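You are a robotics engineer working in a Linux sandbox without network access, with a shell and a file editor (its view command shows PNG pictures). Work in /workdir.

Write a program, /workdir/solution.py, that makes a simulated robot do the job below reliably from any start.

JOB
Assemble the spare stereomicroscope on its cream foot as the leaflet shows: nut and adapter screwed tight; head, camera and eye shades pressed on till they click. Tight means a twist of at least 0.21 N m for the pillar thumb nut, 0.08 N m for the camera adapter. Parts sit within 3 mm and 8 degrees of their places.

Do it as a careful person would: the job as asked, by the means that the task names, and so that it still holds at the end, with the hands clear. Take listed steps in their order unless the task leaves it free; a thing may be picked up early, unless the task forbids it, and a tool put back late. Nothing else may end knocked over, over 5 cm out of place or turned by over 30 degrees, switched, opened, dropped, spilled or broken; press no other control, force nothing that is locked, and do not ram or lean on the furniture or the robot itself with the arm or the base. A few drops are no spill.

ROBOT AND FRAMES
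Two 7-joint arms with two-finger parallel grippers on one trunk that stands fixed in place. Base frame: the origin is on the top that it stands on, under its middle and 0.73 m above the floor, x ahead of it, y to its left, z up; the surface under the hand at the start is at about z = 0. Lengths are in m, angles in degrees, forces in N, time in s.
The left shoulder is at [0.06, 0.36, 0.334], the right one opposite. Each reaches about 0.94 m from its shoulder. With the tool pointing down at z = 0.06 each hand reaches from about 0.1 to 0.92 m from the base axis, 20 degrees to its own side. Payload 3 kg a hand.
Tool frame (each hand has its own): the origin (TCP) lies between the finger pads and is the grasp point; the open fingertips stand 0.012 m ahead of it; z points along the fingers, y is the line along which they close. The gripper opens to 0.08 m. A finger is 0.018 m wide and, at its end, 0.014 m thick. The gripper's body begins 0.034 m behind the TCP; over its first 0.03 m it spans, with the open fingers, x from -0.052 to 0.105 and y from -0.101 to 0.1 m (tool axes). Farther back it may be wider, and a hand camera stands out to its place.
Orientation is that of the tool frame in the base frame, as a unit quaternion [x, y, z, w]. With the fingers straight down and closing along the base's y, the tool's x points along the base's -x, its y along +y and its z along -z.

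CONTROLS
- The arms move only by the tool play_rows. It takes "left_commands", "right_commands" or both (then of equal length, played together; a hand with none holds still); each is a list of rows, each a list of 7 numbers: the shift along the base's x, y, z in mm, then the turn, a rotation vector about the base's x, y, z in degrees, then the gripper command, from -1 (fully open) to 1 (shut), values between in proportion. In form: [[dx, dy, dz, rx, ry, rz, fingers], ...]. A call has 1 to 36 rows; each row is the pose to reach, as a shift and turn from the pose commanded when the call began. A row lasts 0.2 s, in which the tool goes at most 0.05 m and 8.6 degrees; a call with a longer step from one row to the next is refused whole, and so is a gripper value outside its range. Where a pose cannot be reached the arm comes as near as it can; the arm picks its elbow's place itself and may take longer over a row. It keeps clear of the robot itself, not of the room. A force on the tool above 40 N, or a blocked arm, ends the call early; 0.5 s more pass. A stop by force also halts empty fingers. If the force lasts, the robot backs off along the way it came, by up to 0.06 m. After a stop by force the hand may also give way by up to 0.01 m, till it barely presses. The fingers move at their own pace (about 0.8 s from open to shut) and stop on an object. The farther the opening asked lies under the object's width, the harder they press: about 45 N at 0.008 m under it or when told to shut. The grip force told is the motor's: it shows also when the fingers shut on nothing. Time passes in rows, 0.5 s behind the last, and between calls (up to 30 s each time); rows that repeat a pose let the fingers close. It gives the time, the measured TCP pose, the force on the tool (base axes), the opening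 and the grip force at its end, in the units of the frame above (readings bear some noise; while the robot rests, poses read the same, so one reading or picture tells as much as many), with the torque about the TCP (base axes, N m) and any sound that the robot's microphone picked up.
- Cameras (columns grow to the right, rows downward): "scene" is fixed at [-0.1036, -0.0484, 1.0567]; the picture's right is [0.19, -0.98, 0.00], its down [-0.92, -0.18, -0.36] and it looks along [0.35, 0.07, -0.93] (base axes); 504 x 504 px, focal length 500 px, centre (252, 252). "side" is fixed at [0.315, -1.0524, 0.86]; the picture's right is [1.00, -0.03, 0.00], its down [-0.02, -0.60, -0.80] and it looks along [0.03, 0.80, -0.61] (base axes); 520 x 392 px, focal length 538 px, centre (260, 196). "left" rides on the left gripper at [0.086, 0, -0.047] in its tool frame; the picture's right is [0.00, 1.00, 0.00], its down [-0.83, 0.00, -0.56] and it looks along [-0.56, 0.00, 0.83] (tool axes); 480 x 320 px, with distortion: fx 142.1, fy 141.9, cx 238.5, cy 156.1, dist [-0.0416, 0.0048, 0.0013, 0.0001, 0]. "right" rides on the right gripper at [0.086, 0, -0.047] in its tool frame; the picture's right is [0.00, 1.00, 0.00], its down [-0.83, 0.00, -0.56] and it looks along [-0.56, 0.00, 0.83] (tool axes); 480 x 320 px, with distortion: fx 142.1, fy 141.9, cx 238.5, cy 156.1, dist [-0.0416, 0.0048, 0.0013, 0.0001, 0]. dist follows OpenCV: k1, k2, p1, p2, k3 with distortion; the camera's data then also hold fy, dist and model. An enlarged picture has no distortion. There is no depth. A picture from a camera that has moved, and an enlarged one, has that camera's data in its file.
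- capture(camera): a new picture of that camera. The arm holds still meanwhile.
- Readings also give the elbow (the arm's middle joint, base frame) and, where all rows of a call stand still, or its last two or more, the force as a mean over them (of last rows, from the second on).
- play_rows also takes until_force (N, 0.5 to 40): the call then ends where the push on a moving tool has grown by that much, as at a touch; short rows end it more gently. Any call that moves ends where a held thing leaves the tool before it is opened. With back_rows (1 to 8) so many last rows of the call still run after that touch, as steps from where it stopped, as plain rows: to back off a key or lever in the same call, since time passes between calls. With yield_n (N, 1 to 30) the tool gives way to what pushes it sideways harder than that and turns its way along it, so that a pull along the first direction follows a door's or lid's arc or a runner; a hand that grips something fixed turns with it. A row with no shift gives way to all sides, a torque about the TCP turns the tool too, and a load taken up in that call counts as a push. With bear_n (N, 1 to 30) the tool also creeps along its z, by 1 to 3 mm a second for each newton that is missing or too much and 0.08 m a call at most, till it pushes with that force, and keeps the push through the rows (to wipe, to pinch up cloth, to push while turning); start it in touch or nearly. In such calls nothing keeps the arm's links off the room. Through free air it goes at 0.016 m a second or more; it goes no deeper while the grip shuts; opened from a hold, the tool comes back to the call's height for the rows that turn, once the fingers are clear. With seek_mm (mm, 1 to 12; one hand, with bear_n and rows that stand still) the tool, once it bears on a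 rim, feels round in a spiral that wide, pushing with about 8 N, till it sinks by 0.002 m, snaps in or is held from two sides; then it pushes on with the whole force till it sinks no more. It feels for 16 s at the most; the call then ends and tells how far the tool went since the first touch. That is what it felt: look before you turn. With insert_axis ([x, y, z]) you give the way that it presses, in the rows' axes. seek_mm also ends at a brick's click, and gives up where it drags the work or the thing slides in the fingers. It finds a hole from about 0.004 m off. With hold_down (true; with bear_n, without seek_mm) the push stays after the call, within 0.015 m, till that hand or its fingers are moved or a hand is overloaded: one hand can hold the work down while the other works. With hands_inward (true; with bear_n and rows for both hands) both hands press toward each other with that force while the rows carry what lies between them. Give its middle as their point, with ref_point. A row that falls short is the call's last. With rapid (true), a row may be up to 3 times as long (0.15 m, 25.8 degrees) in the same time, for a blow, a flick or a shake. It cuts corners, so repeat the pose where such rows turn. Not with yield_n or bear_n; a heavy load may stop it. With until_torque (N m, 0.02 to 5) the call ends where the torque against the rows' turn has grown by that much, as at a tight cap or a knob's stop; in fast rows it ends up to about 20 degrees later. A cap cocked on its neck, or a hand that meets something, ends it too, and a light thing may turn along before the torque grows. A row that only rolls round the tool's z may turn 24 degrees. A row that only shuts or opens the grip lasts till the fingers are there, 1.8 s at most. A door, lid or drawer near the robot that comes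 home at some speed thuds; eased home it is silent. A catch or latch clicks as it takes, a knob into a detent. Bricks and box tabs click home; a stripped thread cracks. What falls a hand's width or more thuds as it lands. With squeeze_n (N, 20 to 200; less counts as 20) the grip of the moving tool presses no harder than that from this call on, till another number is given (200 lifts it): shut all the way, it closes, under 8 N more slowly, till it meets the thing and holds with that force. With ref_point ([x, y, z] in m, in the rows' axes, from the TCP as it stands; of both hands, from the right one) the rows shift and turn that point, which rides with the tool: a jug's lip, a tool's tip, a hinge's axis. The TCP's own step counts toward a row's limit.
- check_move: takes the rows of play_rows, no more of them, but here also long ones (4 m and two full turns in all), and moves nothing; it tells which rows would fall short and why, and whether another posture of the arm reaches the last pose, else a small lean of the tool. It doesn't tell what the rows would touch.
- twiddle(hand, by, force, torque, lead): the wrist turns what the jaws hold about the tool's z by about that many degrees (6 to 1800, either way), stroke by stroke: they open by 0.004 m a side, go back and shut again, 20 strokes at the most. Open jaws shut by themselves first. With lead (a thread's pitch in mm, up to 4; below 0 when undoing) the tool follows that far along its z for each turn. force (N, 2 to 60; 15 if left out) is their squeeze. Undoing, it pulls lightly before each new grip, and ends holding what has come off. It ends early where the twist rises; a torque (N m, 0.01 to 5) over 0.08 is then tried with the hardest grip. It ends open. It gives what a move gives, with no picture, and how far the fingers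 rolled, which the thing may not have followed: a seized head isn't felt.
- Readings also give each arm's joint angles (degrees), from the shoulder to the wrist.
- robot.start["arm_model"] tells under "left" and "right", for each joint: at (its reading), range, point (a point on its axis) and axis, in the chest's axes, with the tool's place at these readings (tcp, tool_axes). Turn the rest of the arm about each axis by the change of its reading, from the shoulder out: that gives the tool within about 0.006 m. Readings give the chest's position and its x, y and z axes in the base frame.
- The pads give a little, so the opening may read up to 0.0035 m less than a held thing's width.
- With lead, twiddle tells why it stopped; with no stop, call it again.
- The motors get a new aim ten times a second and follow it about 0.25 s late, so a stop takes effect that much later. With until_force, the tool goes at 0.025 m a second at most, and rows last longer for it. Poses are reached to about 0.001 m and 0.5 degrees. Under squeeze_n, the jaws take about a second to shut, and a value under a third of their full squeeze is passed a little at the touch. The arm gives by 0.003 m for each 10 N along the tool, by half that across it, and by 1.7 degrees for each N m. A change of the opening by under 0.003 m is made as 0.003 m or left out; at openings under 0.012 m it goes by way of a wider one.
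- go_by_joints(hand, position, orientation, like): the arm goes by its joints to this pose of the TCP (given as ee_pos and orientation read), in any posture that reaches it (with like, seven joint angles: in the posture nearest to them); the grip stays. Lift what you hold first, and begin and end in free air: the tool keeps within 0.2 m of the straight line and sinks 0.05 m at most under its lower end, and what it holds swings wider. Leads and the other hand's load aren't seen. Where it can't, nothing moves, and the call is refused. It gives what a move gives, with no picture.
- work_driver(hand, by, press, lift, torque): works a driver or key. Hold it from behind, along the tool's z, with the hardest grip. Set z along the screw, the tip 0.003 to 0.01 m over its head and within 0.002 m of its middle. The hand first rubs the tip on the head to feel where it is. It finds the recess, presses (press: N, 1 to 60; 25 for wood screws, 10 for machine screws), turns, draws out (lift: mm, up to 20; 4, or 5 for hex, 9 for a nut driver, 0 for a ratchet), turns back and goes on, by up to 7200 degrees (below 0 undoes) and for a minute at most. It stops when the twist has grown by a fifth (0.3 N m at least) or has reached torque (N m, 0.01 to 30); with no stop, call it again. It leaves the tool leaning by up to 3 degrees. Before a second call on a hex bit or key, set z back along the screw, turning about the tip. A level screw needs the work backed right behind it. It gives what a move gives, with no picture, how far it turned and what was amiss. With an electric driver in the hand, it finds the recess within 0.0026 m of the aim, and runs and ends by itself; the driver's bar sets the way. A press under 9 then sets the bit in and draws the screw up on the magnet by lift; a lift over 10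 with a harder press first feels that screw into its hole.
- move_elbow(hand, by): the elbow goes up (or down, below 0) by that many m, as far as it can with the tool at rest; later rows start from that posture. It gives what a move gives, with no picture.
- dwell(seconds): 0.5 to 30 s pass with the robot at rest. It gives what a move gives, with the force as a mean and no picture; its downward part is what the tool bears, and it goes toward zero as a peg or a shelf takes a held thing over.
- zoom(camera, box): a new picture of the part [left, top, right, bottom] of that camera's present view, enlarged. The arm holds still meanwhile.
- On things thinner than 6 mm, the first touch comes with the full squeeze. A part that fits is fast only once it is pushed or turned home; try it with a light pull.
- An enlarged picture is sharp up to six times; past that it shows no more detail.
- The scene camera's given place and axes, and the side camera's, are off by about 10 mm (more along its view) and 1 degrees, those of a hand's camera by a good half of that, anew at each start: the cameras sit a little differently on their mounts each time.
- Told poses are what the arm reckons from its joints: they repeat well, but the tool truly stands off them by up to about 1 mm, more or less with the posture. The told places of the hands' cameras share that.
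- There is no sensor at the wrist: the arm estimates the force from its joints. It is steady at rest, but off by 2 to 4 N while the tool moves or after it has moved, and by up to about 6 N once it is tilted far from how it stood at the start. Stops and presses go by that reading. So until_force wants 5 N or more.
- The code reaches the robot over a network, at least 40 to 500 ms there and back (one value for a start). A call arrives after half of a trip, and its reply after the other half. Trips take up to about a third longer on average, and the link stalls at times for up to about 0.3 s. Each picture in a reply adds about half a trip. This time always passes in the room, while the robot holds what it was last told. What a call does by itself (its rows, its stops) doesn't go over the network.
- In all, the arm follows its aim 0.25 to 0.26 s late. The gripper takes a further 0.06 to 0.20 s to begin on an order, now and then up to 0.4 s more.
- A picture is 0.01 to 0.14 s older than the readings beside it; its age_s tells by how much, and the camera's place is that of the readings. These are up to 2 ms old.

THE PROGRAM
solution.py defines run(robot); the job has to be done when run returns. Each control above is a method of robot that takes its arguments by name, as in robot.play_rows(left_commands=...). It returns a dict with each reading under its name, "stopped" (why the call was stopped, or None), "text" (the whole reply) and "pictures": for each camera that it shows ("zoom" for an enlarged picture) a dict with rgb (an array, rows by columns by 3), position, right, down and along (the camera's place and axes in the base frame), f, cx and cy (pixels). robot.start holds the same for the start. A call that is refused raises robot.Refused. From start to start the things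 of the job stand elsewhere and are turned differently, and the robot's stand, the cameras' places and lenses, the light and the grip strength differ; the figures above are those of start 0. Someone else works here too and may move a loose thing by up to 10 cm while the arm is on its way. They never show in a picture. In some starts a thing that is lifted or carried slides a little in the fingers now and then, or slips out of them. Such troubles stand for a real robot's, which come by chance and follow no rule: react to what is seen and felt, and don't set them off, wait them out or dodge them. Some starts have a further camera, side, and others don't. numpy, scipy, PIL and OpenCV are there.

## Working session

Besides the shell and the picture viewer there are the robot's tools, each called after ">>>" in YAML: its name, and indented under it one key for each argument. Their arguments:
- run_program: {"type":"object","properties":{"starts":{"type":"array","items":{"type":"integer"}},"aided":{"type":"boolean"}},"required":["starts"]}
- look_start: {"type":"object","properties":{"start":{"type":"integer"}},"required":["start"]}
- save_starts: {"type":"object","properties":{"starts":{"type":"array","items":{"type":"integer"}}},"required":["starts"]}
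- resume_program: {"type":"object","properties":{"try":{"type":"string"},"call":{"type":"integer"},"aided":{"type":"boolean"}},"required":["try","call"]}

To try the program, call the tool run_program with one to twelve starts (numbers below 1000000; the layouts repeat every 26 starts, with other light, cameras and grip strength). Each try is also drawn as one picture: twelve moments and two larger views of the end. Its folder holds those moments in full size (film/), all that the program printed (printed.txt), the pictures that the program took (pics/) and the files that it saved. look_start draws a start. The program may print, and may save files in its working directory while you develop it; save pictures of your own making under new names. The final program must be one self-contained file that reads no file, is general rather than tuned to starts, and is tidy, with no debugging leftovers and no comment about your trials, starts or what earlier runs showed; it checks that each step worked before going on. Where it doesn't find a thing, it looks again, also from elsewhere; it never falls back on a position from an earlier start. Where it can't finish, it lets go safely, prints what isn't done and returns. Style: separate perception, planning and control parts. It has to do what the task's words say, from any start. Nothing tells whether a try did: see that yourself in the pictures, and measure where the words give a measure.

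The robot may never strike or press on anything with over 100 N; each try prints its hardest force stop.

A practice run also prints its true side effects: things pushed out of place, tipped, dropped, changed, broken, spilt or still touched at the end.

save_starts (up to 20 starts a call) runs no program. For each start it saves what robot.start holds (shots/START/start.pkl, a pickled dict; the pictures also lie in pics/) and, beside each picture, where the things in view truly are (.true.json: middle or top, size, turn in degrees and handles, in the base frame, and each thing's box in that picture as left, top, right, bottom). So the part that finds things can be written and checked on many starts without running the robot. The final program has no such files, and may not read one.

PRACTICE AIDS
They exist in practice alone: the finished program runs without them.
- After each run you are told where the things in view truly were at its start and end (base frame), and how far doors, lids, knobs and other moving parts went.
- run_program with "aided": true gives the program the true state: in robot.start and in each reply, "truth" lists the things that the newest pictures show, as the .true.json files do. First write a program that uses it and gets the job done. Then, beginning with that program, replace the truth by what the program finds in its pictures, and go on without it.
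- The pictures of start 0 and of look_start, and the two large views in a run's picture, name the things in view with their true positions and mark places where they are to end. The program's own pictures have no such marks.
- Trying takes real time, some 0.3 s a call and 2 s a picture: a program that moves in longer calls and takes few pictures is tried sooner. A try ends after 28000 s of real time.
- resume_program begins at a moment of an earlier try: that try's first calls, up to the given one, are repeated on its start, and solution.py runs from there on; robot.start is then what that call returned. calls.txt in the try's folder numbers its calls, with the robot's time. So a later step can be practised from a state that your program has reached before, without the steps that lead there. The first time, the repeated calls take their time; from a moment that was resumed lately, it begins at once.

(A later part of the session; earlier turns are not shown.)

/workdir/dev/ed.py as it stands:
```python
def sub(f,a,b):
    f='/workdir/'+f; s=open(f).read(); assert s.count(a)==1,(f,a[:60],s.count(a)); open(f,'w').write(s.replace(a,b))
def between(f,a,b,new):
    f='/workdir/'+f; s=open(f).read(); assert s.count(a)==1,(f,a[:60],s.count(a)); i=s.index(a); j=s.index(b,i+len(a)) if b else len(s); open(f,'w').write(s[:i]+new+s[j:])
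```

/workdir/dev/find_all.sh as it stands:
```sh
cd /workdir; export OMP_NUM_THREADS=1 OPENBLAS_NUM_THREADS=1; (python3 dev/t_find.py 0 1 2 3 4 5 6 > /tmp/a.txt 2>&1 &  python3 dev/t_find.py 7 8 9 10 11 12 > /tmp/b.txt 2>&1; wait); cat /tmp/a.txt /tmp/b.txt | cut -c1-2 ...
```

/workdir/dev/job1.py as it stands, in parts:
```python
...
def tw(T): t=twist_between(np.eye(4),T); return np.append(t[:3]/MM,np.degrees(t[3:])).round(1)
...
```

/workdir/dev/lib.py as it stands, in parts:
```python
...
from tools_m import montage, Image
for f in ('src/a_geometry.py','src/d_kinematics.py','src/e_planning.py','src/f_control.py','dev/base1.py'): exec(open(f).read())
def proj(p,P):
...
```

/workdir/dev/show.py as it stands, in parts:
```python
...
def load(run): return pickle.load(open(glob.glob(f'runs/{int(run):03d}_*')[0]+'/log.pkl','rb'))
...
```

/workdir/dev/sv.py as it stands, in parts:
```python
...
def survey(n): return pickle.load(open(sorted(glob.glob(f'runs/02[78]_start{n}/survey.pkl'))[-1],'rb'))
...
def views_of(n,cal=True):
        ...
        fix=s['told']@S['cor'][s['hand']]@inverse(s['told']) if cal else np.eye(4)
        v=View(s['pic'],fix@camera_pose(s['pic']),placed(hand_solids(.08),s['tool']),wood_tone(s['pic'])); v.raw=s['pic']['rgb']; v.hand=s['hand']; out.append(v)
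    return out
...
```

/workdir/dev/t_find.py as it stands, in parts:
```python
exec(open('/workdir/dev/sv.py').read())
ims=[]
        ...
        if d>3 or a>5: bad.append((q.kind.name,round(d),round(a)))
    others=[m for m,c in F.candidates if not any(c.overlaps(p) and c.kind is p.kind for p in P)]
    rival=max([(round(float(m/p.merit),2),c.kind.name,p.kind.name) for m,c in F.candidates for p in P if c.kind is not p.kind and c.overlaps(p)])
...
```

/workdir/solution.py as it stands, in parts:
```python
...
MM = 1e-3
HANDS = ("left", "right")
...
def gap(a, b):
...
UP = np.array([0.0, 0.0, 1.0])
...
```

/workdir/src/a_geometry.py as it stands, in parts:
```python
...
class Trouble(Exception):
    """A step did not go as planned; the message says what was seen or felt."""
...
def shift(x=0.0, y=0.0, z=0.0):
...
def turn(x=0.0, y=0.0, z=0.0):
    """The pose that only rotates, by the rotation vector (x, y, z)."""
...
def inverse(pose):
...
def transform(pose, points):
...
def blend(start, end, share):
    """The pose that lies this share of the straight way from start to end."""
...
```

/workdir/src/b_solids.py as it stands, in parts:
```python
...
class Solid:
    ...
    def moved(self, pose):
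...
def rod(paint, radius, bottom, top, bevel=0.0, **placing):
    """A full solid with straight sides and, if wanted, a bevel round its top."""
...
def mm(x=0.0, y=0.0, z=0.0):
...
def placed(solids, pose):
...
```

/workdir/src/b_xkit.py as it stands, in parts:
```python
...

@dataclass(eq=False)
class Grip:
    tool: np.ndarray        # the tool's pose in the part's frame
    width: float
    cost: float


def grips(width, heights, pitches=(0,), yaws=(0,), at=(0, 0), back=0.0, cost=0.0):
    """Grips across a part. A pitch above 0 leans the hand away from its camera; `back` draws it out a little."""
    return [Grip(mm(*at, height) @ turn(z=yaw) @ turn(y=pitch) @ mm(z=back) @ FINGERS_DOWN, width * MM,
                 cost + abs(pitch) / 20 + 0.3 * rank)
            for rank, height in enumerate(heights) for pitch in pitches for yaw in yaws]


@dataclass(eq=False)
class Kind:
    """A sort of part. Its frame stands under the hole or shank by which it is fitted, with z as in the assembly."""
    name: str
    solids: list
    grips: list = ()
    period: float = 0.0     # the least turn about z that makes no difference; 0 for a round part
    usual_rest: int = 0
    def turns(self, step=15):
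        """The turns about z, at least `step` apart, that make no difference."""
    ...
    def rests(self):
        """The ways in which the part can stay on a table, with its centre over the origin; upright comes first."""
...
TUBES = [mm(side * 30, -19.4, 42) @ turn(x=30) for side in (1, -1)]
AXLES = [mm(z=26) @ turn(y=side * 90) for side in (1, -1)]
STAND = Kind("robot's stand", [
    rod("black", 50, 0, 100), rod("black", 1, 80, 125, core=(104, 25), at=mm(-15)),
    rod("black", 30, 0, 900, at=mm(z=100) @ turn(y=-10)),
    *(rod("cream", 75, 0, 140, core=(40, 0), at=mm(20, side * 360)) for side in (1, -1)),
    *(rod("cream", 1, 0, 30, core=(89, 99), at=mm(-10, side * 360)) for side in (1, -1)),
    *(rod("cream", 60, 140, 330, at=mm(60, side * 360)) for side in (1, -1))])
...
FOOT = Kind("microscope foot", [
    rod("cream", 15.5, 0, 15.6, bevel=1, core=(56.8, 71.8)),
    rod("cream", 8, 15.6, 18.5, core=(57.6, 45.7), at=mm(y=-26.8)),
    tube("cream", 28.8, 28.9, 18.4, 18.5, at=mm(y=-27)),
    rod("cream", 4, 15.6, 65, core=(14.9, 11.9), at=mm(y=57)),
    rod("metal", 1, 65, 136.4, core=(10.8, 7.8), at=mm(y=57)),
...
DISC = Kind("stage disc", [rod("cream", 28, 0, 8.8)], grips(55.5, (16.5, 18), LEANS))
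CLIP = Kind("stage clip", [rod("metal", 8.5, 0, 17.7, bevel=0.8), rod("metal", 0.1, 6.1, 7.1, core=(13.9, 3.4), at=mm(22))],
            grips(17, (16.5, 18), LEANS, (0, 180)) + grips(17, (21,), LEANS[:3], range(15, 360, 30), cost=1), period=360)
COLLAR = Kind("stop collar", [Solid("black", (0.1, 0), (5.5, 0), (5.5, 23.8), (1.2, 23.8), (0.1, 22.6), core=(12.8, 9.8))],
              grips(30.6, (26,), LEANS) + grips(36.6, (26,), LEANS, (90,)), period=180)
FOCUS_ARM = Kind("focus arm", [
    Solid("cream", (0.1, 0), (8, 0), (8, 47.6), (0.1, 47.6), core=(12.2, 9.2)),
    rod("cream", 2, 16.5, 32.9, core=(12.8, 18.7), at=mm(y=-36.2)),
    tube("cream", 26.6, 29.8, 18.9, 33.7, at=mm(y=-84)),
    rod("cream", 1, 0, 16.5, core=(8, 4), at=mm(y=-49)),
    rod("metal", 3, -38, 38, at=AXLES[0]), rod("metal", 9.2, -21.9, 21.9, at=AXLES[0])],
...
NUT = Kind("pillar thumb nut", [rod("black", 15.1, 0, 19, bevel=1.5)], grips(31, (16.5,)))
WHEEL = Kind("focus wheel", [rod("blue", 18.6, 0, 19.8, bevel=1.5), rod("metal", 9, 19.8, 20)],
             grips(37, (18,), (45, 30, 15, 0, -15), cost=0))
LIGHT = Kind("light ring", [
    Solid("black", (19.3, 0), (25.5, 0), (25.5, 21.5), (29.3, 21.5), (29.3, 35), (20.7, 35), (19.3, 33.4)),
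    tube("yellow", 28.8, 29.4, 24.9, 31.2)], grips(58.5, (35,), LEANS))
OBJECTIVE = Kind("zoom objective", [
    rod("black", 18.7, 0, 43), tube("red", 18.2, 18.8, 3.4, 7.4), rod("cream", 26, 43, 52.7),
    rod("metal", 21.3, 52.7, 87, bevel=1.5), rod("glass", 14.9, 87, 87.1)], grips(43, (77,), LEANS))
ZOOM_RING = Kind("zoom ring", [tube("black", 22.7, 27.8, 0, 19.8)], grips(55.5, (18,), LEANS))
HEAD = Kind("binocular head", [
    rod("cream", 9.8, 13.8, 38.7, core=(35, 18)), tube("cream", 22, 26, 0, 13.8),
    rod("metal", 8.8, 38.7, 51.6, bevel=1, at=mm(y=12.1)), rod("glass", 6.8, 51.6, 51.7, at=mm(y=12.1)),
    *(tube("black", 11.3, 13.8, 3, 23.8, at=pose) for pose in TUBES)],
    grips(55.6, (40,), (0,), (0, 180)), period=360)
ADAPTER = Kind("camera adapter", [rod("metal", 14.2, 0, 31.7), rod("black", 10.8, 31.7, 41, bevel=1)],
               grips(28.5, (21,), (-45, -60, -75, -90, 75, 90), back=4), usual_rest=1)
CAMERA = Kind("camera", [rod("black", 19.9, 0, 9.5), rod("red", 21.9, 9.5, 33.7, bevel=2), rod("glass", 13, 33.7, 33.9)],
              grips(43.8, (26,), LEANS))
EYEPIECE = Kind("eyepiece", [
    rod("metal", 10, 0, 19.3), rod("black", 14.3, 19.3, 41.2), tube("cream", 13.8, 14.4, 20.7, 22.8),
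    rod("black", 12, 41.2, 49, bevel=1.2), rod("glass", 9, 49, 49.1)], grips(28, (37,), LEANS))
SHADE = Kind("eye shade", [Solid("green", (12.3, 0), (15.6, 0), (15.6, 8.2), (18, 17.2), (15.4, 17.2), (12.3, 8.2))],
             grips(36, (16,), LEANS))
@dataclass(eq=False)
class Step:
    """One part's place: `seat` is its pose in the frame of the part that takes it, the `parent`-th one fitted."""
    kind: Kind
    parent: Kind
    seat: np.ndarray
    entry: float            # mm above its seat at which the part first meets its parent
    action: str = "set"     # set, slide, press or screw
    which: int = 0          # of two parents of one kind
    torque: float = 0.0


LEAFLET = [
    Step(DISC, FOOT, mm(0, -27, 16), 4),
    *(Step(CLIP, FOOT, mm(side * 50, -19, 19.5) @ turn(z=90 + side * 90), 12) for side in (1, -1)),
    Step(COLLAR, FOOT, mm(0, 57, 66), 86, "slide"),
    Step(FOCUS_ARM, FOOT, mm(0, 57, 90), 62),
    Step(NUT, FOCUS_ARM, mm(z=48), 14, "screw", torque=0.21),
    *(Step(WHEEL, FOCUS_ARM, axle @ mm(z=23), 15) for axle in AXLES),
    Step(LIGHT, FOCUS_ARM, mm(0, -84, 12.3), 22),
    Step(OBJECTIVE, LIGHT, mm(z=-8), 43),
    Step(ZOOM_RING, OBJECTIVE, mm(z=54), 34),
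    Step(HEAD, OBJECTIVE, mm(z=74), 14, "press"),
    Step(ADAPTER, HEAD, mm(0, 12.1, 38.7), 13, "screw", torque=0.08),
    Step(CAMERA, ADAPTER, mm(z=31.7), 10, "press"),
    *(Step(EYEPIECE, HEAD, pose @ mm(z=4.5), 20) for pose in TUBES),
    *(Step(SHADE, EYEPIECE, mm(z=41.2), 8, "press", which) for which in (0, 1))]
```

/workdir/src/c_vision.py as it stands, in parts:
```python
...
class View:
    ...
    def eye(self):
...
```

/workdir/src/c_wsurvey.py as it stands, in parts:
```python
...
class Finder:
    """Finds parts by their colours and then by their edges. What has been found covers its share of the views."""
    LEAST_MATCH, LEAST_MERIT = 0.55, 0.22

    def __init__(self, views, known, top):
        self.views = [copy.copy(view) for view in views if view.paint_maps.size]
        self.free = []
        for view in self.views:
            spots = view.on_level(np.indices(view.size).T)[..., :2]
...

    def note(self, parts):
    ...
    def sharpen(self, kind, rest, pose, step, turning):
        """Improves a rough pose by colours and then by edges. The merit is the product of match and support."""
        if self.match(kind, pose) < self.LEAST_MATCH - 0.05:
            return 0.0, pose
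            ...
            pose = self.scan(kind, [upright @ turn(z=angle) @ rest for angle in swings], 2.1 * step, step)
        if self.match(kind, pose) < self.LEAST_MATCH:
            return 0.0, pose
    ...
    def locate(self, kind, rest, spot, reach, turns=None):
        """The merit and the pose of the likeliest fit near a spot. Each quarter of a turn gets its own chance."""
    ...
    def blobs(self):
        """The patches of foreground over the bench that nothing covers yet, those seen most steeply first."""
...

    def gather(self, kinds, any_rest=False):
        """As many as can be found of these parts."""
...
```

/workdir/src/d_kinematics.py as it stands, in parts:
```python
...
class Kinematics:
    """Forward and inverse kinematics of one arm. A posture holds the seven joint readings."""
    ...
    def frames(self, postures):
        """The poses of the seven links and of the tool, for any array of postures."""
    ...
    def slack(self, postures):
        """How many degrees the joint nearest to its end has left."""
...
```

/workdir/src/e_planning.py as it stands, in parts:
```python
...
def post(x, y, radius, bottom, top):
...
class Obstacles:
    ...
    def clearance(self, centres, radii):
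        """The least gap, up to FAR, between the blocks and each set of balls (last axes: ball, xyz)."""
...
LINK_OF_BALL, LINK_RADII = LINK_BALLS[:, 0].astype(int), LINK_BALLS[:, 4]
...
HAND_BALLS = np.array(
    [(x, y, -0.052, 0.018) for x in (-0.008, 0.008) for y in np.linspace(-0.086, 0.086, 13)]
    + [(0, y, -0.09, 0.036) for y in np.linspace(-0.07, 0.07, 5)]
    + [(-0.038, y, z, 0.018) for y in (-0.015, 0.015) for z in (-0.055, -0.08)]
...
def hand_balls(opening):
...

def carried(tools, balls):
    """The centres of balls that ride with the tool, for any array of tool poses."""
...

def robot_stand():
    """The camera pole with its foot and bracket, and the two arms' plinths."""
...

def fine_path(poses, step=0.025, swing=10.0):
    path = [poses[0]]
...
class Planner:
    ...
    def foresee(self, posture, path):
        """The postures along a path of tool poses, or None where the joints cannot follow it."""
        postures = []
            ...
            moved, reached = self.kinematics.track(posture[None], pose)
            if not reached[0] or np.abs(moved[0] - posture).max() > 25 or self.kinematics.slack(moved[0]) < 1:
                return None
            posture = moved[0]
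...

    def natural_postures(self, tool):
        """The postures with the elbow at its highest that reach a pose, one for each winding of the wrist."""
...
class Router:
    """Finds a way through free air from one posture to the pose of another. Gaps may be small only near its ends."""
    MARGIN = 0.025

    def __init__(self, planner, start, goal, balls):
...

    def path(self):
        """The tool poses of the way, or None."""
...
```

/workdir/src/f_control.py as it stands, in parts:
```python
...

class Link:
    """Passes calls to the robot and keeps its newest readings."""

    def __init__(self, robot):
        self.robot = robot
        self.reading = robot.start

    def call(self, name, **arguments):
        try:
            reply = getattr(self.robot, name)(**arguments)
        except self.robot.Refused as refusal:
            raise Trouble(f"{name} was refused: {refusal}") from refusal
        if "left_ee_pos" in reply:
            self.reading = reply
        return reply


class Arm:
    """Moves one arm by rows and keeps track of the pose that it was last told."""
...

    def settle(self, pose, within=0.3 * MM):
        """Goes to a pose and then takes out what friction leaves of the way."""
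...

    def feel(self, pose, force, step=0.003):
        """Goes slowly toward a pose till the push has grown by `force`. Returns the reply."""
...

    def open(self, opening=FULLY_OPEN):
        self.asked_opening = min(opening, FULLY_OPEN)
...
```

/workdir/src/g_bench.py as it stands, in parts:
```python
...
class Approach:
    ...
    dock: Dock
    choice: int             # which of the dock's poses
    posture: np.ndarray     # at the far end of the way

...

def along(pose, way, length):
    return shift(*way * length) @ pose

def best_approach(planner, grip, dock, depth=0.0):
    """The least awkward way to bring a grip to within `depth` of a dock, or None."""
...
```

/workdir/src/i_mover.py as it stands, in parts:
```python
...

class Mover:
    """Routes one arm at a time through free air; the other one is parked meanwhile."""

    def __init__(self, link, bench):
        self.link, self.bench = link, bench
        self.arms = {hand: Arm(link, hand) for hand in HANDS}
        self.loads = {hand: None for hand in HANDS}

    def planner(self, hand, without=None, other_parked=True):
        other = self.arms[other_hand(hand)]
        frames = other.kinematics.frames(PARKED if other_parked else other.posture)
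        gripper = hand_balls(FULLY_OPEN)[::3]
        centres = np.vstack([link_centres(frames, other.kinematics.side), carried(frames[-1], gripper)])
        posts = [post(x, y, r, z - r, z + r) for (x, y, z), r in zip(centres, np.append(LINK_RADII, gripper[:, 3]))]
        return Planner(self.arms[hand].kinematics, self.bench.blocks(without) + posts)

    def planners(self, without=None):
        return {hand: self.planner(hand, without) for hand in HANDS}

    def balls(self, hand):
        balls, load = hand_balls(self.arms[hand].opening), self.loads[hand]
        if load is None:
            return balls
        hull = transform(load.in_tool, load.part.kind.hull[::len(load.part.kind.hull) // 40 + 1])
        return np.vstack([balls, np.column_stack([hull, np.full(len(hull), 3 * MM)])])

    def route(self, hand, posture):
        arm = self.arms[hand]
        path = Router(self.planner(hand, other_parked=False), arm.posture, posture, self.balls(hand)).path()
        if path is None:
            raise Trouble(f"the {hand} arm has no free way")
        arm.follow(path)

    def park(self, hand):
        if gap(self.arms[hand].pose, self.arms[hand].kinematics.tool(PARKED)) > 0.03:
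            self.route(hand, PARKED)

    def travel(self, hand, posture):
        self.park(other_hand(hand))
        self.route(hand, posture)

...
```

View /workdir/m.png

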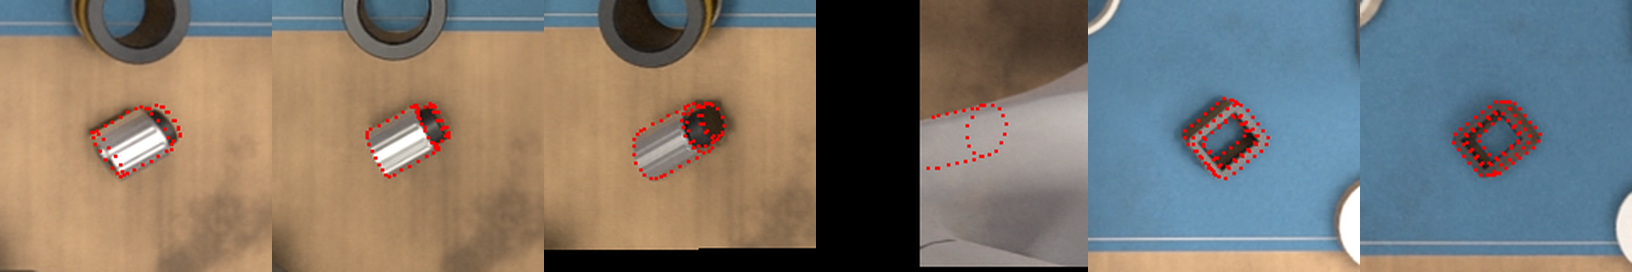

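```bash
cd /workdir && export OMP_NUM_THREADS=1 OPENBLAS_NUM_THREADS=1 && cat > /tmp/e.py <<'EOF'
exec(open('/workdir/dev/ed.py').read())
f='src/c_wsurvey.py'
sub(f,'''    LEAST_MATCH, LEAST_MERIT = 0.55, 0.22
''','''    STRICT, LENIENT, LEAST_MERIT = 0.56, 0.44, 0.22
''')
sub(f,'''        self.free = []
''','''        self.free, self.least_match = [], self.STRICT
''')
sub(f,'self.LEAST_MATCH - 0.05','self.least_match - 0.05')
sub(f,'< self.LEAST_MATCH:','< self.least_match:')
between(f,'    def gather(',None,'''    def candidates(self, kinds, spot, radius, any_rest):
        """Each kind of part that could make a blob, with its merit."""
        for kind in dict.fromkeys(kinds):
            if radius > 0.45 * kind.radius:
                for rest in kind.rests if any_rest else [kind.rests[kind.usual_rest]]:
                    merit, pose = self.locate(kind, rest, spot, abs(radius - 0.8 * kind.radius) + 0.008)
                    if merit > self.LEAST_MERIT:
                        yield merit, Part(kind, pose)

    def gather(self, kinds, any_rest=False):
        """As many as can be found of these parts: the plain ones first, then what fits the blobs left over."""
        kinds, found = list(kinds), []
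        for self.least_match in (self.STRICT, self.LENIENT):
            tried, before = [], -1
            while kinds and len(found) > before:
                candidates, before = [], len(found)
                for spot, radius in self.blobs():
                    if all(np.linalg.norm(spot - other) > 0.018 or abs(radius - size) > 0.012 for other, size in tried):
                        tried.append((spot, radius))
                        candidates += self.candidates(kinds, spot, radius, any_rest)
                for _, part in sorted(candidates, key=lambda candidate: -candidate[0]):
                    if part.kind in kinds and not any(part.overlaps(other) for other in found):
                        kinds.remove(part.kind)
                        found.append(part)
                self.note(found[before:])
        return found
''')
sub('src/e_planning.py','''def carried(tools''','''def arm_solids(kinematics, posture):
    """Solids round an arm's links."""
    centres = link_centres(kinematics.frames(posture), kinematics.side)
    return [rod("robot", radius / MM, -radius / MM, radius / MM, at=shift(*centre))
            for centre, radius in zip(centres, LINK_RADII)]


def carried(tools''')
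sub('dev/sv.py',"placed(hand_solids(.08),s['tool']),","placed(hand_solids(.08),s['tool'])+[x for h in HANDS for x in arm_solids(Kinematics(h,pickle.load(open(f'shots/{n}/start.pkl','rb'))),s['q'][h]) if x.at[2,3]<s['told'][2,3]-.1],")
f='dev/t_find.py'
between(f,"    others=[m for","    ims+=","""    print(n,'easel',round(m,2),tw(inverse(e)@e0)[[0,1,5]],'foot',[(tw(inverse(survey(n)['foot'])@f.pose)[[0,1,5]].tolist()) for f in foot],len(P),bad,round(t1-t,1),round(time.time()-t1,1))
""")
EOF
python3 /tmp/e.py; bash dev/find_all.sh
```

```text
0 easel 0.44 [ 3.   1.1 -0.4] foot [[3.1, 1.6, -0.1], [0.1, 0.3, 0.1]] 18 [] 2.6 12.8
1 easel 0.54 [ 4.9 -2.3  0.2] foot [[3.4, 3.9, 0.2], [0.8, 2.9, 0.0]] 18 [] 3.2 17.4
2 easel 0.59 [-2.6 17.6 -0.1] foot [[2.3, -2.4, -0.1], [-18.0, 0.2, 0.5]] 18 [] 2.7 21.6
3 easel 0.52 [ 7.6 -3.9  2.1] foot [[5.5, 6.3, 0.4], [-1.2, 9.4, 0.5]] 18 [] 2.6 14.3
4 easel 0.45 [ 1.4 -4.6  0. ] foot [[-2.3, -2.9, -0.6], [8.3, 0.7, -0.2]] 18 [] 2.4 16.8
5 easel 0.53 [ 0.7 -2.   1.9] foot [[-1.4, -2.6, -0.0], [1.3, 8.1, -0.3]] 18 [] 2.9 16.0
6 easel 0.58 [-7.6 -7.3  3. ] foot [[3.9, -2.2, -0.2], [-4.4, -2.6, 0.3]] 18 [] 2.8 12.6
7 easel 0.47 [ 5.1  9.5 -0.1] foot [[-2.3, 3.5, 0.2], [-7.1, -1.1, 0.2]] 18 [('focus arm', 3, 0)] 3.0 15.3
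8 easel 0.4 [-4.  -8.7  0.9] foot [[4.3, -4.0, -0.1], [-5.1, 7.3, 1.0]] 18 [] 3.2 15.8
9 easel 0.37 [ 0.2  0.7 -0.1] foot [[-5.0, 2.9, 0.1], [4.1, -1.5, -1.0]] 18 [('focus wheel', 3, 0)] 2.3 14.3
10 easel 0.4 [ 1.6 -0.2 -1.2] foot [[6.2, 2.4, 0.1], [-3.6, 1.7, -0.5]] 18 [('camera adapter', 2, 5)] 2.5 16.5
11 easel 0.49 [-7.9 -5.  -0. ] foot [[1.6, -5.2, -0.2], [-1.9, 1.1, -1.0]] 18 [] 2.3 13.4
12 easel 0.49 [-2.9 -4.6 -0. ] foot [[2.8, -4.5, 0.1], [6.9, 5.1, 0.1]] 18 [('focus arm', 4, 0), ('focus wheel', 3, 0)] 2.6 15.1
```

```bash
cd /workdir && grep -h -i "twiddle" runs/*/printed.txt | cut -c1-330 | sort | uniq | head -14; echo; grep -h -i "seek\|sought\|felt round\|first touch" runs/*/printed.txt | cut -c1-300 | head -8; echo; grep -h "#" runs/*/printed.txt | sed -E 's/[0-9.-]+//g' | cut -c1-150 | sort | uniq -c | sort -rn | head -14; cat dev/exp.py | cut -c1-220 | head -20
```

```text
      # 192 twiddle  {'left_mean force': [0.39, 0.19, -0.11], 'right_mean force': [-0.36, -1.81, 1.29], 'fingers rolled': 720.0, 'strokes': 5}
      # 194 twiddle  {'left_mean force': [0.43, 0.27, -0.22], 'right_mean force': [-0.58, -0.65, 1.14], 'fingers rolled': 720.0, 'strokes': 5}
      # 196 twiddle  {'left_mean force': [0.53, 0.33, -0.15], 'right_mean force': [0.42, -0.26, 0.65], 'fingers rolled': 720.0, 'strokes': 5}
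      # 198 twiddle  {'fingers rolled': 99.0, 'strokes': 2}
      # 198 twiddle the twist at the wrist rose to the torque asked for {'left_mean force': [0.23, -0.03, 0.0], 'right_mean force': [-0.14, -1.03, 0.37], 'fingers rolled': 54.0, 'strokes': 3}
      # 199 twiddle the twist at the wrist rose to the torque asked for {'fingers rolled': 0.0, 'strokes': 2}
      # 200 twiddle the twist at the wrist rose to the torque asked for {'fingers rolled': 0.0, 'strokes': 2}
      # 201 twiddle the twist at the wrist rose to the torque asked for {'fingers rolled': 0.0, 'strokes': 2}
      # 202 twiddle the twist at the wrist rose to the torque asked for {'fingers rolled': 0.0, 'strokes': 2}
      # 203 twiddle the twist at the wrist rose to the torque asked for {'fingers rolled': 1.0, 'strokes': 2}
      # 204 twiddle  {'fingers rolled': 40.0, 'strokes': 1}
      # 205 twiddle  {'fingers rolled': 40.0, 'strokes': 2}
      # 206 twiddle  {'fingers rolled': 40.0, 'strokes': 1}
      # 207 twiddle  {'fingers rolled': 40.0, 'strokes': 1}

      # 229 play_rows stopped in row 2 (right hand): it sank and bears again, or is held from two sides; the com {'the right tool went since the first touch': [-0.0047, 0.0142, -0.0014]}
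the right tool went since the first touch: [-0.0047, 0.0142, -0.0014]
      # 222 play_rows stopped in row 2 (left hand): it sank and bears again, or is held from two sides; the comm {'the left tool went since the first touch': [-0.0032, 0.0154, -0.001]}
  sought [-1.8 -1.2 -2.3  0.4  0.3  0.1] [ 1.1  2.  -0.6]
      # 244 play_rows stopped in row 2 (left hand): it sank and bears again, or is held from two sides; the comm {'the left tool went since the first touch': [0.0003, -0.0001, 0.0004]}
  sought [ 0.7 -0.1  7.2  0.4  0.3 -0.2] [ 1.  -1.7 -0.5]

     39       #  zoom None {' times; it has an f, cx and cy of its own': ''}
     34       #  play_rows None {"right joints allow a turn about the tool's z of": [, ]}
     25       #  play_rows  {'left_still pressing with': }
     21       #  play_rows None {"left joints allow a turn about the tool's z of": [, ]}
     19       #  play_rows  {'head pan, tilt': [, ]}
     12       #  move_elbow None {'right hand out of reach, approached as far as the arm can': 'row '}
     11       #  play_rows stopped in row  (right hand): the force on the tool changed by as much as was asked; the  {}
     10       #  play_rows stopped in row  (left hand): the force on the tool changed by as much as was asked; the c {}
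     10       #  play_rows stopped in row  (left hand): the force on the tool changed by as much as was asked; the  {}
      9       #  move_elbow None {'left hand out of reach, approached as far as the arm can': 'row '}
      7       #  twiddle  {'fingers rolled': , 'strokes': }
      6       #  twiddle the twist at the wrist rose to the torque asked for {'fingers rolled': , 'strokes': }
      6       #  play_rows  {'left_mean force': [, , ], 'right_mean force': [, , ]}
      4       #  play_rows None {'left_mean force': [, , ], 'right_mean force': [, , ], "right joints allow a turn about the tool's z of": [, ]}
def run(robot):
    j=Job(robot); j.bench.room+=[box((.15,-1,0),(1,1,.3)),box((-1,.6,0),(1,1,2)),box((.7,-1,0),(1,1,2))]
    for a in j.arms.values(): a.move(shift(-.04,0,.14)@a.aim)
    for h in HANDS: j.mover.park(h)
    for h,a in j.arms.items():
        P=a.kinematics.tool(PARKED)
        for mode in ('joints','elbow'):
            sg=-1 if h=='left' else 1
            for k in range(2):
                a.follow([P@turn(z=sg*90),shift(.15,0,-.15)@P@turn(z=sg*90),shift(.15,0,-.15)@P,P])
            print(h,mode,'drifted',a.posture.round(),a.read('elbow'),j.link.reading['t'])
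            if mode=='joints': r=j.link.call('go_by_joints',hand=h,position=list(P[:3,3]),orientation=list(Rotation.from_matrix(P[:3,:3]).as_quat()),like=list(PARKED))
            else: r=j.link.call('move_elbow',hand=h,by=.2)
            print('   ->',a.posture.round(),a.read('elbow'),tw(inverse(P)@a.pose),r['t'],r['text'][:160].replace('\n','|')); a.aim=a.pose
```

```bash
cd /workdir && for r in 023 024; do echo == $r; grep -v "^      #\|truth" runs/${r}_*/printed.txt | cut -c1-170 | head -48; done | head -90
```

```text
== 023
== step 13 call 399
camera right grip [ 0.  0. 26.  0.  0.  0.] cost 0.0 1.0 0.1 [  1.  -8.  -3. 166.  -1.  22.  -1.] [ 44.  -4.  11. 122.   1.  61.  53.] 0.2 s
  look1 [ 0.2 -0.  -0.2  0.   0.   0. ] 0.82
  look2 [ 0.1  0.  -0.2  0.   0.2 -0. ] 0.85 lag [-0.1  1.  -0.1  0.3  0.2 -0.5]
  lag [-0.1  0.  -0.5  0.3 -0.1  0.2]
  down False [-0.  -0.3  0.2 -0.3  0.   0.1] [-1.7 -1.5  1.6]
  closed 0.0426 0.0438 45.0 [0.1 0.1 0.  0.  0.  0. ] [-1.6 -1.5  1.7]
  in hand loose [-0.2 -0.1  0.3  0.  -0.1  0. ] 0.81 tight [-0.2 -0.1  0.2  0.  -0.1  0. ] 0.81
  parent1 [-0.2 -0.1  0.6  0.  -0.   0. ] 0.49
  in hand loose [-0.1 -0.1  0.2 -0.  -0.1  0. ] 0.73 tight [-0.1 -0.1  0.2 -0.  -0.1  0. ] 0.73
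  parent2 [-0.1 -0.4  0.8 -0.1 -0.   0. ] 0.44
  at 9 [-0.1 -0.4 18.3  0.1 -0.1  0.1] [-0.8 -1.5  1.2]
  at 4 [-0.3 -0.4 15.   0.1 -0.1  0.1] [-1.1 -1.2  0.3]
  felt True [ 0.9 -0.2  6.5  0.1  0.3 -0.5] [-0.2 -1.1  3.1]
  felt 10 True [ 0.9  0.1  4.4 -0.2 -0.1  0.1] [-0.6 -2.1  2.3]
  felt 14 True [ 0.2  0.2  2.  -0.1  0.2  0.1] [-0.8 -0.6 -2.5]
  felt 18 True [ 1.   0.5 -0.1  0.1 -0.5 -0.2] [ 0.  -1.5  1.5]
  opened [-0.2  0.3 -0.2 -0.   0.1 -0.2] [-1.6 -1.   1. ]
  CHECK [-0.2  1.5 -0.6 -0.2  0.  -0. ] 0.8
== step 14 call 435
eyepiece left grip [ 0.  0. 37.  0.  0.  0.] cost 0.0 0.1 0.0 [ 57.  33.  -2. 102.   1.  45.  55.] [ 68. -25.   1. 149. -36.  58.  15.] 0.1 s
  look1 [-2.   0.8  0.   0.   0.  -0. ] 0.68
  look2 [ 0.2 -0.2 -0.6  0.  -0.   0. ] 0.67 lag [ 0.9 -0.3  0.   0.1 -0.   0.5]
  lag [ 0.1 -0.1  0.2  0.1  0.  -0.1]
  down False [-0.1 -0.1  0.6  0.1  0.  -0. ] [-0.7  2.2  0.8]
  closed 0.0278 0.028 45.3 [ 0.  -0.  -0.2 -0.  -0.  -0.1] [-0.7  2.1  0.9]
  in hand loose [-1.2 -0.   0.2 -0.1  0.1  0. ] 0.58 tight [-0.8 -0.  -0.1 -0.  -0.2  0. ] 0.55
  parent1 [-0.2 -0.8  0.2 -0.1 -0.   0.9] 0.63
  in hand loose [-0.9 -0.2 -0.2  0.   0.  -0. ] 0.59 tight [-0.6 -0.2 -0.5 -0.  -0.2  0. ] 0.59
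  parent2 [ 0.   0.3 -0.3  0.  -0.   0.1] 0.56
  at 9 [ 0.9 -0.8 29.7 -0.2  0.1 -0.1] [-0.4  1.5 -1.7]
  at 4 [ 0.   1.  23.2  0.1 -0.   0.4] [-0.1  2.7 -0.2]
  felt True [-0.2  0.7 -0.2  0.  -0.2  0. ] [-0.1  2.8  0.5]
  opened [-0.5 -0.4  0.3  0.  -0.2  0. ] [0.1 1.6 0. ]
  CHECK [ 0.1 -0.2 -0.3  0.   0.4 -0. ] 0.76
== step 15 call 458
eyepiece left grip [ 0.  0. 37.  0.  0.  0.] cost 0.0 0.3 0.3 [ 67.  -5.   2. 159.   0.  25. -81.] [ 70. -37.  -2. 158. -36.  62.  15.] 0.2 s
Traceback (most recent call last):
  File "solution.py", line 1394, in run
    T,part=j.plan(step); j.pick(T,part)
                         ~~~~~~^^^^^^^^
  File "solution.py", line 1261, in pick
    s.mover.travel(hand,T.pick.posture)
    ~~~~~~~~~~~~~~^^^^^^^^^^^^^^^^^^^^^
== 024
== step 15 call 458
eyepiece left grip [ 0.  0. 37.  0.  0.  0.] cost 0.0 0.3 0.3 [ 67.  -5.   2. 159.   0.  25. -81.] [ 70. -37.  -2. 158. -36.  62.  15.] 0.1 s
  look1 [-0.7  0.6 -0.   0.  -0.   0. ] 0.76
  look2 [ 0.2 -0.2 -0.3  0.1 -0.  -0. ] 0.63 lag [-1.3 -0.7  0.4  0.4  0.2  0.3]
  lag [ 0.2  0.4  0.2 -0.3 -0.1 -0.3]
  down False [ 0.3  0.  -0.2 -0.1 -0.2  0.2] [0.2 1.8 0.3]
  closed 0.0278 0.028 44.9 [ 0.  -0.2 -0.   0.1  0.1 -0. ] [0.5 1.  1.1]
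  in hand loose [ 1.1 -0.1 -0.3 -0.4 -0.4  0. ] 0.69 tight [ 0.9 -0.1 -0.2 -0.1 -0.2  0. ] 0.65
  parent1 [ 0.1 -0.1 -0.2  0.   0.2 -0. ] 0.76
  in hand loose [ 1.1 -0.1 -0.4 -0.4 -0.3  0. ] 0.55 tight [ 0.4 -0.2  0.2 -0.1  0.1  0. ] 0.54
  parent2 [ 0.1  0.4 -0.2  0.1  0.1 -0. ] 0.74
  at 9 [-0.3  0.3 29.1  0.2  0.2 -0. ] [-0.9  1.9 -0.9]
  at 4 [ 0.4  0.7 24.2  0.2  0.   0. ] [ 0.3  1.8 -1.1]
  felt True [ 0.3 -0.2 -0.3 -0.4 -0.2  0.1] [-0.1  2.4 -0.4]
  opened [ 0.3 -0.2 -0.4 -0.4 -0.2  0.1] [-0.1  2.8 -1.1]
  CHECK [-0.2 -0.8  0.6 -0.1  0.4 -0. ] 0.71
== step 16 call 479
eye shade right grip [ 0.  0. 16.  0.  0.  0.] cost 0.0 0.6 0.1 [ 33.   9.  -2. 146.   1.  26.  31.] [ 67. -27.  -2. 154. -38.  38.  59.] 0.2 s
  look1 [ 0.6 -0.4 -0.2 -0.   0.   0. ] 0.78
  look2 [ 0.2  0.1 -0.5 -0.   0.1  0. ] 0.69 lag [-0.1  1.9  0.2  0.2 -0.  -0.2]
  lag [ 0.4 -0.5 -0.1 -0.4  0.  -0.2]
  down False [-0.   0.3  0.1  0.2  0.  -0.1] [-1.5 -0.9  1.9]
  closed 0.0342 0.036000000000000004 44.6 [-0.1 -0.  -0.1 -0.  -0.1  0.3] [-1.8 -1.2  1.6]
  in hand loose [-0.4  0.5 -0.2 -0.3 -0.  -0. ] 0.56 tight [-0.3  0.5 -0.3 -0.2  0.  -0. ] 0.55
no way right 0
no way left 0
no way left 4
  parent1 [ 0.6  0.9 -0.6 -0.2  0.1  0. ] 0.75
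  in hand loose [-0.2  0.5 -0.4 -0.3  0.1 -0. ] 0.6 tight [-0.2  0.5 -0.4 -0.1  0.  -0. ] 0.6
  parent2 [-0.1 -0.  -0.  -0.1  0.1  0. ] 0.71
  at 9 [ 0.2 -0.3 15.9 -0.  -0.2  0.2] [-1.8 -1.5  2.3]
  at 4 [-0.   0.2 12.9 -0.1 -0.1 -0.1] [-1.7 -1.5  2.1]
  felt True [ 0.4  0.1  1.8  0.   0.4 -0.2] [-3.3 -2.   3.1]
  felt 10 True [ 1.   0.2  1.4  0.  -0.  -0.3] [-1.7 -2.5  4.4]
  felt 14 True [ 0.6  0.   0.6 -0.3 -0.1  0.2] [-0.7 -2.5  2.9]
  opened [-0.1  0.6  0.7 -0.1  0.3  0.1] [-1.9 -2.1  2.1]
  CHECK [-0.1  0.4  0.2  0.2 -0.   0. ] 0.77
== step 17 call 509
eye shade right grip [  0.   0.  16.   0. -15.   0.] cost 0.8 4.5 0.1 [  14.   16.    0.  135.   31.   29. -103.] [ 68. -21.  -2. 152. -63.  24.  53.] 0.1 s
  look1 [-0.9 -5.3  0.  -0.   0.   0. ] 0.75
```

```bash
cd /workdir && cp -r src /tmp/src_bak4 && cat > /tmp/e.py <<'EOF'
exec(open('/workdir/dev/ed.py').read())
f='src/e_planning.py'
between(f,'    def path(self):',None,'''    def stages(self, postures):
        """Cuts a way where rows would let the elbow drift off it. Each stage is its tool poses and its last posture."""
        stages = []
        while len(postures) > 1 and len(stages) < 8:
            tools = self.kinematics.tool(postures)
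            foreseen = self.planner.foresee(postures[0], tools[1:])
            if not len(foreseen):
                return None
            close = np.abs(foreseen - postures[1:len(foreseen) + 1]).max(axis=1) < self.DRIFT
            count = max(np.append(close & self.free(foreseen), False).argmin(), 1)
            stages.append((thinned(tools[:count + 1]), postures[count]))
            postures = postures[count:]
        return stages if len(postures) == 1 else None

    def way(self):
        """The stages of a free way, or None."""
        for corners in self.candidates():
            postures = np.vstack([corners[0], *map(leg, corners, corners[1:])])
            stages = self.free(postures).all() and self.stages(postures)
            if stages:
                return stages
        return None
''')
sub(f,'    MARGIN = 0.025\n','    MARGIN, DRIFT = 0.025, 20.0\n')
sub(f,'"""The postures along a path of tool poses, or None where the joints cannot follow it."""','"""The postures along a path of tool poses, as far as the joints can follow it."""')
sub(f,'''slack(moved[0]) < 1:
                return None''','''slack(moved[0]) < 1:
                break''')
between(f,'def robot_stand():','def fine_path','')
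sub(f,'''    def natural_postures(self''','''    def effort(self, posture, path):
        """The strain of following a path from a posture."""
        postures = self.foresee(posture, path)
        return self.strain(postures) if len(postures) == len(path) else np.inf

    def natural_postures(self''')

f='src/f_control.py'
between(f,'class Link:','class Arm:','''class Link:
    """Passes calls to the robot, keeps its newest readings and counts the clicks that it hears."""

    def __init__(self, robot):
        self.robot, self.reading, self.clicks = robot, robot.start, 0

    def call(self, name, **arguments):
        try:
            reply = getattr(self.robot, name)(**arguments)
        except self.robot.Refused as refusal:
            raise Trouble(f"{name} was refused: {refusal}") from refusal
        if "left_ee_pos" in reply:
            self.reading = reply
        self.clicks += any(sound in str(reply.get("heard")) for sound in ("snap", "click"))
        return reply


''')
between(f,'    def settle(self','    def feel(','''    def take_posture(self, posture):
        """Swings the elbow round to a posture that holds the tool where it is."""
        if np.abs(posture - self.posture).max() > 4:
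            reply = self.link.call("go_by_joints", hand=self.hand, position=self.aim[:3, 3].tolist(), like=posture.tolist(),
                                   orientation=Rotation.from_matrix(self.aim[:3, :3]).as_quat().tolist())
            if reply["stopped"]:
                self.aim = self.pose
                raise Trouble(f"the {self.hand} arm was held up: {reply['stopped']}")

''')
between(f,'    def open(self',None,'''    def touch(self, pose, force, step=0.003):
        """Feels toward a pose till it is reached or a second stop at the same place shows something in the way."""
        for attempt in range(5):
            before = self.pose
            if not self.feel(pose, force, step)["halt"] or (attempt and gap(before, self.pose) < 1.5 * MM):
                return

    def seek(self, way, force=8):
        """Bears along a direction and feels round for the hole."""
        self.play([self.aim] * 2, bear_n=force, seek_mm=3, insert_axis=way.tolist())

    def twiddle(self, degrees, torque, pitch):
        """Screws down what lies between the jaws. Tells whether the torque was reached."""
        reply = self.link.call("twiddle", hand=self.hand, by=degrees, force=25, torque=torque, lead=pitch)
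        self.aim, self.asked_opening = self.pose, self.opening
        return "torque asked for" in (reply["stopped"] or "")

    def open(self, opening=FULLY_OPEN):
        self.asked_opening = min(opening, FULLY_OPEN)
        self.play([self.aim])

    def close(self):
        self.asked_opening = 0.0
        self.play([self.aim] * 3, squeeze_n=60)

    def grasps(self, width):
        return -4.5 * MM < self.opening - width < 2 * MM
''')

f='src/b_xkit.py'
between(f,'class Step:',None,'''class Step:
    """How one part is fitted. Heights are in mm above its seat."""
    kind: Kind
    parent: Kind            # the part that takes it
    seat: np.ndarray        # its pose in the parent's frame
    entry: float            # the height at which it first meets its parent
    action: str = "set"     # set, slide, press or screw
    stop: float = 0.0       # the height down to which the hand brings it with a light push
    effort: float = 0.0     # the hardest push in N, or the twist in N m
    pitch: float = 0.0      # of a thread, in mm
    which: int = 0          # of two parents of one kind


LEAFLET = [
    Step(DISC, FOOT, mm(0, -27, 16), 4),
    *(Step(CLIP, FOOT, mm(side * 50, -19, 19.5) @ turn(z=90 + side * 90), 12) for side in (1, -1)),
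    Step(COLLAR, FOOT, mm(0, 57, 66), 86, "slide", 28),
    Step(FOCUS_ARM, FOOT, mm(0, 57, 90), 62),
    Step(NUT, FOCUS_ARM, mm(z=48), 14, "screw", 7.8, effort=0.36, pitch=1.25),
    *(Step(WHEEL, FOCUS_ARM, axle @ mm(z=23), 15) for axle in AXLES),
    Step(LIGHT, FOCUS_ARM, mm(0, -84, 12.3), 22),
    Step(OBJECTIVE, LIGHT, mm(z=-8), 43),
    Step(ZOOM_RING, OBJECTIVE, mm(z=54), 34),
    Step(HEAD, OBJECTIVE, mm(z=74), 14, "press", 5, effort=32),
    Step(ADAPTER, HEAD, mm(0, 12.1, 38.7), 13, "screw", 4.3, effort=0.22, pitch=1.0),
    Step(CAMERA, ADAPTER, mm(z=31.7), 10, "press", 5.5, effort=30),
    *(Step(EYEPIECE, HEAD, pose @ mm(z=4.5), 20) for pose in TUBES),
    *(Step(SHADE, EYEPIECE, mm(z=41.2), 8, "press", 2, effort=22, which=which) for which in (0, 1))]

SCREWING_GRIPS = {NUT: NUT.grips, ADAPTER: grips(28.5, (27,))}
STEADYING_GRIPS = (grips(55.6, (25,), (-90, -80, -70, -60), (0,), at=(38, 0))
                   + grips(55.6, (25,), (-90, -80, -70, -60), (180,), at=(-38, 0)))
''')

f='src/g_bench.py'
between(f,'@dataclass\nclass Bench:','@dataclass\nclass Dock:','''def joined(parts, frame=np.eye(4)):
    """Several parts taken as one."""
    solids = placed([solid for part in parts for solid in part.solids], inverse(frame))
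    return Part(Kind("assembly", solids, period=360), frame)


@dataclass
class Bench:
    room: list = field(default_factory=list)        # walls, and what has not been looked at
    fixtures: list = field(default_factory=lambda: [Part(STAND, np.eye(4))])
    fitted: list = field(default_factory=list)      # the foot, and the parts on it in the leaflet's order
    loose: list = field(default_factory=list)
    head_turn: float = 0.0                          # how far the head is turned from its place

    @property
    def foot(self):
        return self.fitted[0]

    def parts(self, without=None):
        return [part for part in self.fixtures + self.fitted + self.loose if part is not without]

    def blocks(self, without=None):
        return self.room + [block for part in self.parts(without) for block in part.blocks]

    def find(self, kind, which=0):
        return [part for part in self.fitted if part.kind is kind][which]

    def parent(self, step):
        return self.find(step.parent, step.which)

    def seat(self, step):
        return self.parent(step).pose @ step.seat

    def level(self, kind):
        """How many loose fits lie between the foot and a part on it."""
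        return 0 if kind is FOOT else 1 + self.level(next(step.parent for step in LEAFLET if step.kind is kind))

    def reseat(self):
        """Puts the fitted parts where they belong on the foot."""
        for part, step in zip(self.fitted[1:], LEAFLET):
            part.pose = self.seat(step) @ turn(z=self.head_turn if step.kind is HEAD else 0)


''')
between(f,'@dataclass\nclass Dock:','@dataclass\nclass Approach:','''@dataclass
class Dock:
    """A place where a part is taken or left: its pose, the turns that make no difference, and the straight way out."""
    pose: np.ndarray
    turns: list
    way: np.ndarray
    length: float
    gape: float             # how much wider than the part the fingers are there
    depth: float = 0.0      # how near to the pose the hand goes


def table_dock(part):
    return Dock(part.pose, part.kind.turns(), UP, 0.1, 14 * MM)


def seat_dock(step, seat):
    return Dock(seat, step.kind.turns(), seat[:3, 2], step.entry * MM + 0.06, 10 * MM,
                step.stop * MM if step.action == "slide" else 0.0)


''')
sub(f,'    choice: int             # which of the dock\'s poses\n','    turn: np.ndarray        # the one chosen of the dock\'s turns\n')
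between(f,'def best_approach(',None,'''def best_approach(planner, grip, dock):
    """The least awkward way to bring a grip to a dock, or None."""
    balls = hand_balls(min(grip.width + dock.gape, FULLY_OPEN))
    body, fingers = balls[:len(HAND_BALLS)], balls[len(HAND_BALLS):]
    options = []
    for choice in dock.turns:
        tool = dock.pose @ choice @ grip.tool
        if tool[2, 2] > 0.3 or planner.hand_clearance(along(tool, dock.way, dock.depth), balls) < 0.2 * MM:
            continue
        path = [along(tool, dock.way, length) for length in np.linspace(dock.length, dock.depth, 7)]
        body_room = planner.hand_clearance(path, body).min()
        finger_room = planner.hand_clearance(path[:-1] + [along(path[-1], dock.way, 5 * MM)], fingers).min()
        if body_room > 3 * MM and finger_room > 1.5 * MM:
            options.append((4 * shortfall(body_room, 0.025) + 3 * shortfall(finger_room, 0.008), choice, path))
    best = None
    for crowding, choice, path in sorted(options, key=lambda option: option[0]):
        if best and crowding > best.cost - 0.1:
            break
        for posture in planner.natural_postures(path[0]):
            cost = crowding + planner.effort(posture, path) + (posture[6] / 200) ** 2
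            if cost < (best.cost if best else np.inf):
                best = Approach(float(cost), dock, choice, posture)
    return best


def best_transfer(planners, choices, source, target, penalty):
    """The hand and the grip that suit both docks best, or None. `penalty` rates a hand and a grip by past trouble."""
    best = None
    for cost, hand, grip in sorted(((grip.cost + penalty(hand, grip), hand, grip) for grip in choices for hand in planners),
                                   key=lambda option: option[0]):
        if best and cost > best.cost - 1:
            break
        pick = best_approach(planners[hand], grip, source)
        place = pick and best_approach(planners[hand], grip, target)
        if place and (best is None or cost + pick.cost + place.cost < best.cost):
            best = Transfer(cost + pick.cost + place.cost, hand, grip, pick, place)
    return best


def free_spots(bench, without):
    """Places on the table that both hands reach, the roomiest first and well apart."""
    spots = np.array([(x, y, 0.04) for x in np.arange(0.2, 0.56, 0.02) for y in np.arange(-0.4, 0.41, 0.02)])
    room = Obstacles(bench.blocks(without)).clearance(spots[:, None], 0.06) - 0.1 * np.abs(spots[:, 1]) ** 2
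    chosen = []
    for spot in spots[np.argsort(-room)][:np.count_nonzero(room > 0)]:
        if all(np.linalg.norm(spot[:2] - other) > 0.12 for other in chosen):
            chosen.append(spot[:2])
    return chosen[:6]


def spot_dock(spot, rest):
    return Dock(shift(*spot) @ rest, [inverse(rest) @ turn(z=angle) @ rest for angle in range(0, 360, 15)], UP, 0.1, 14 * MM)
''')
between(f,'@dataclass\nclass Transfer:','def along(','''@dataclass
class Transfer:
    cost: float
    hand: str
    grip: Grip
    pick: Approach
    place: Approach


''')

f='src/i_mover.py'
between(f,'class Mover:',None,'''class Mover:
    """Routes one arm at a time through free air. The other one is parked first, unless it is steadying the work."""

    def __init__(self, link, bench):
        self.link, self.bench = link, bench
        self.arms = {hand: Arm(link, hand) for hand in HANDS}
        self.loads = dict.fromkeys(HANDS)
        self.exits = dict.fromkeys(HANDS)       # for a hand in a dock, the pose from which it went in
        self.steadying = None

    def planner(self, hand, without=None, foresight=True):
        """A planner for one arm. With foresight, the other one is taken to be parked unless it has to stay."""
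        other = self.arms[other_hand(hand)]
        parked = foresight and other.hand != self.steadying
        frames = other.kinematics.frames(PARKED if parked else other.posture)
        gripper = hand_balls(other.opening)[:None if other.hand == self.steadying else len(HAND_BALLS)]
        centres = np.vstack([link_centres(frames, other.kinematics.side), carried(frames[-1], gripper)])
        posts = [post(x, y, r, z - r, z + r) for (x, y, z), r in zip(centres, np.append(LINK_RADII, gripper[:, 3]))]
        return Planner(self.arms[hand].kinematics, self.bench.blocks(without) + posts)

    def planners(self, without=None):
        return {hand: self.planner(hand, without) for hand in HANDS if hand != self.steadying}

    def balls(self, hand):
        arm, load = self.arms[hand], self.loads[hand]
        balls = hand_balls(max(arm.opening, arm.asked_opening))
        if load is None:
            return balls
        hull = transform(load.in_tool, load.part.kind.hull[::len(load.part.kind.hull) // 40 + 1])
        return np.vstack([balls, np.column_stack([hull, np.full(len(hull), 3 * MM)])])

    def route(self, hand, posture):
        """Takes an arm to a posture. Tells whether there was a free way."""
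        arm = self.arms[hand]
        stages = Router(self.planner(hand, foresight=False), arm.posture, posture, self.balls(hand)).way()
        for path, end in stages or ():
            arm.follow(path)
            arm.take_posture(end)
        return bool(stages)

    def park(self, hand):
        arm = self.arms[hand]
        if gap(arm.pose, arm.kinematics.tool(PARKED)) > 0.03 and not self.route(hand, PARKED):
            raise Trouble(f"the {hand} arm has no free way to its parking place")

    def make_room(self, hand):
        if other_hand(hand) != self.steadying:
            self.park(other_hand(hand))

    def arrive(self, hand, approach):
        """Takes a hand to the far end of a dock."""
        self.make_room(hand)
        if not self.route(hand, approach.posture):
            raise Trouble(f"the {hand} arm has no free way")
        self.exits[hand] = self.arms[hand].aim

    def withdraw(self, hand):
        """Takes a hand straight out of its dock, slowly at first and without turning it."""
        arm, exit = self.arms[hand], self.exits[hand]
        if exit is not None:
            end = arm.aim.copy()
            end[:3, 3] = exit[:3, 3]
            near = blend(arm.aim, end, min(0.03 / max(gap(arm.aim, end), 1e-6), 1))
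            arm.follow(fine_path([arm.aim, near], 0.008)[1:] + fine_path([near, end])[1:])
            self.exits[hand] = None

    def visit(self, hand, poses):
        """Goes to the least awkward of some tool poses in free air. Tells whether one could be reached."""
        self.make_room(hand)
        planner, now, options = self.planner(hand), self.arms[hand].posture, []
        for pose in poses:
            if planner.hand_clearance(pose, self.balls(hand)) > 0.025:
                options += [(planner.strain(posture[None]) + np.abs(posture - now).max() / 200, posture)
                            for posture in planner.natural_postures(pose)]
        return any(cost < 5 and self.route(hand, posture) for cost, posture in sorted(options, key=lambda o: o[0])[:3])
''')
EOF
python3 /tmp/e.py; grep -n "robot_stand" src/*.py
```

```text
(no output)
```

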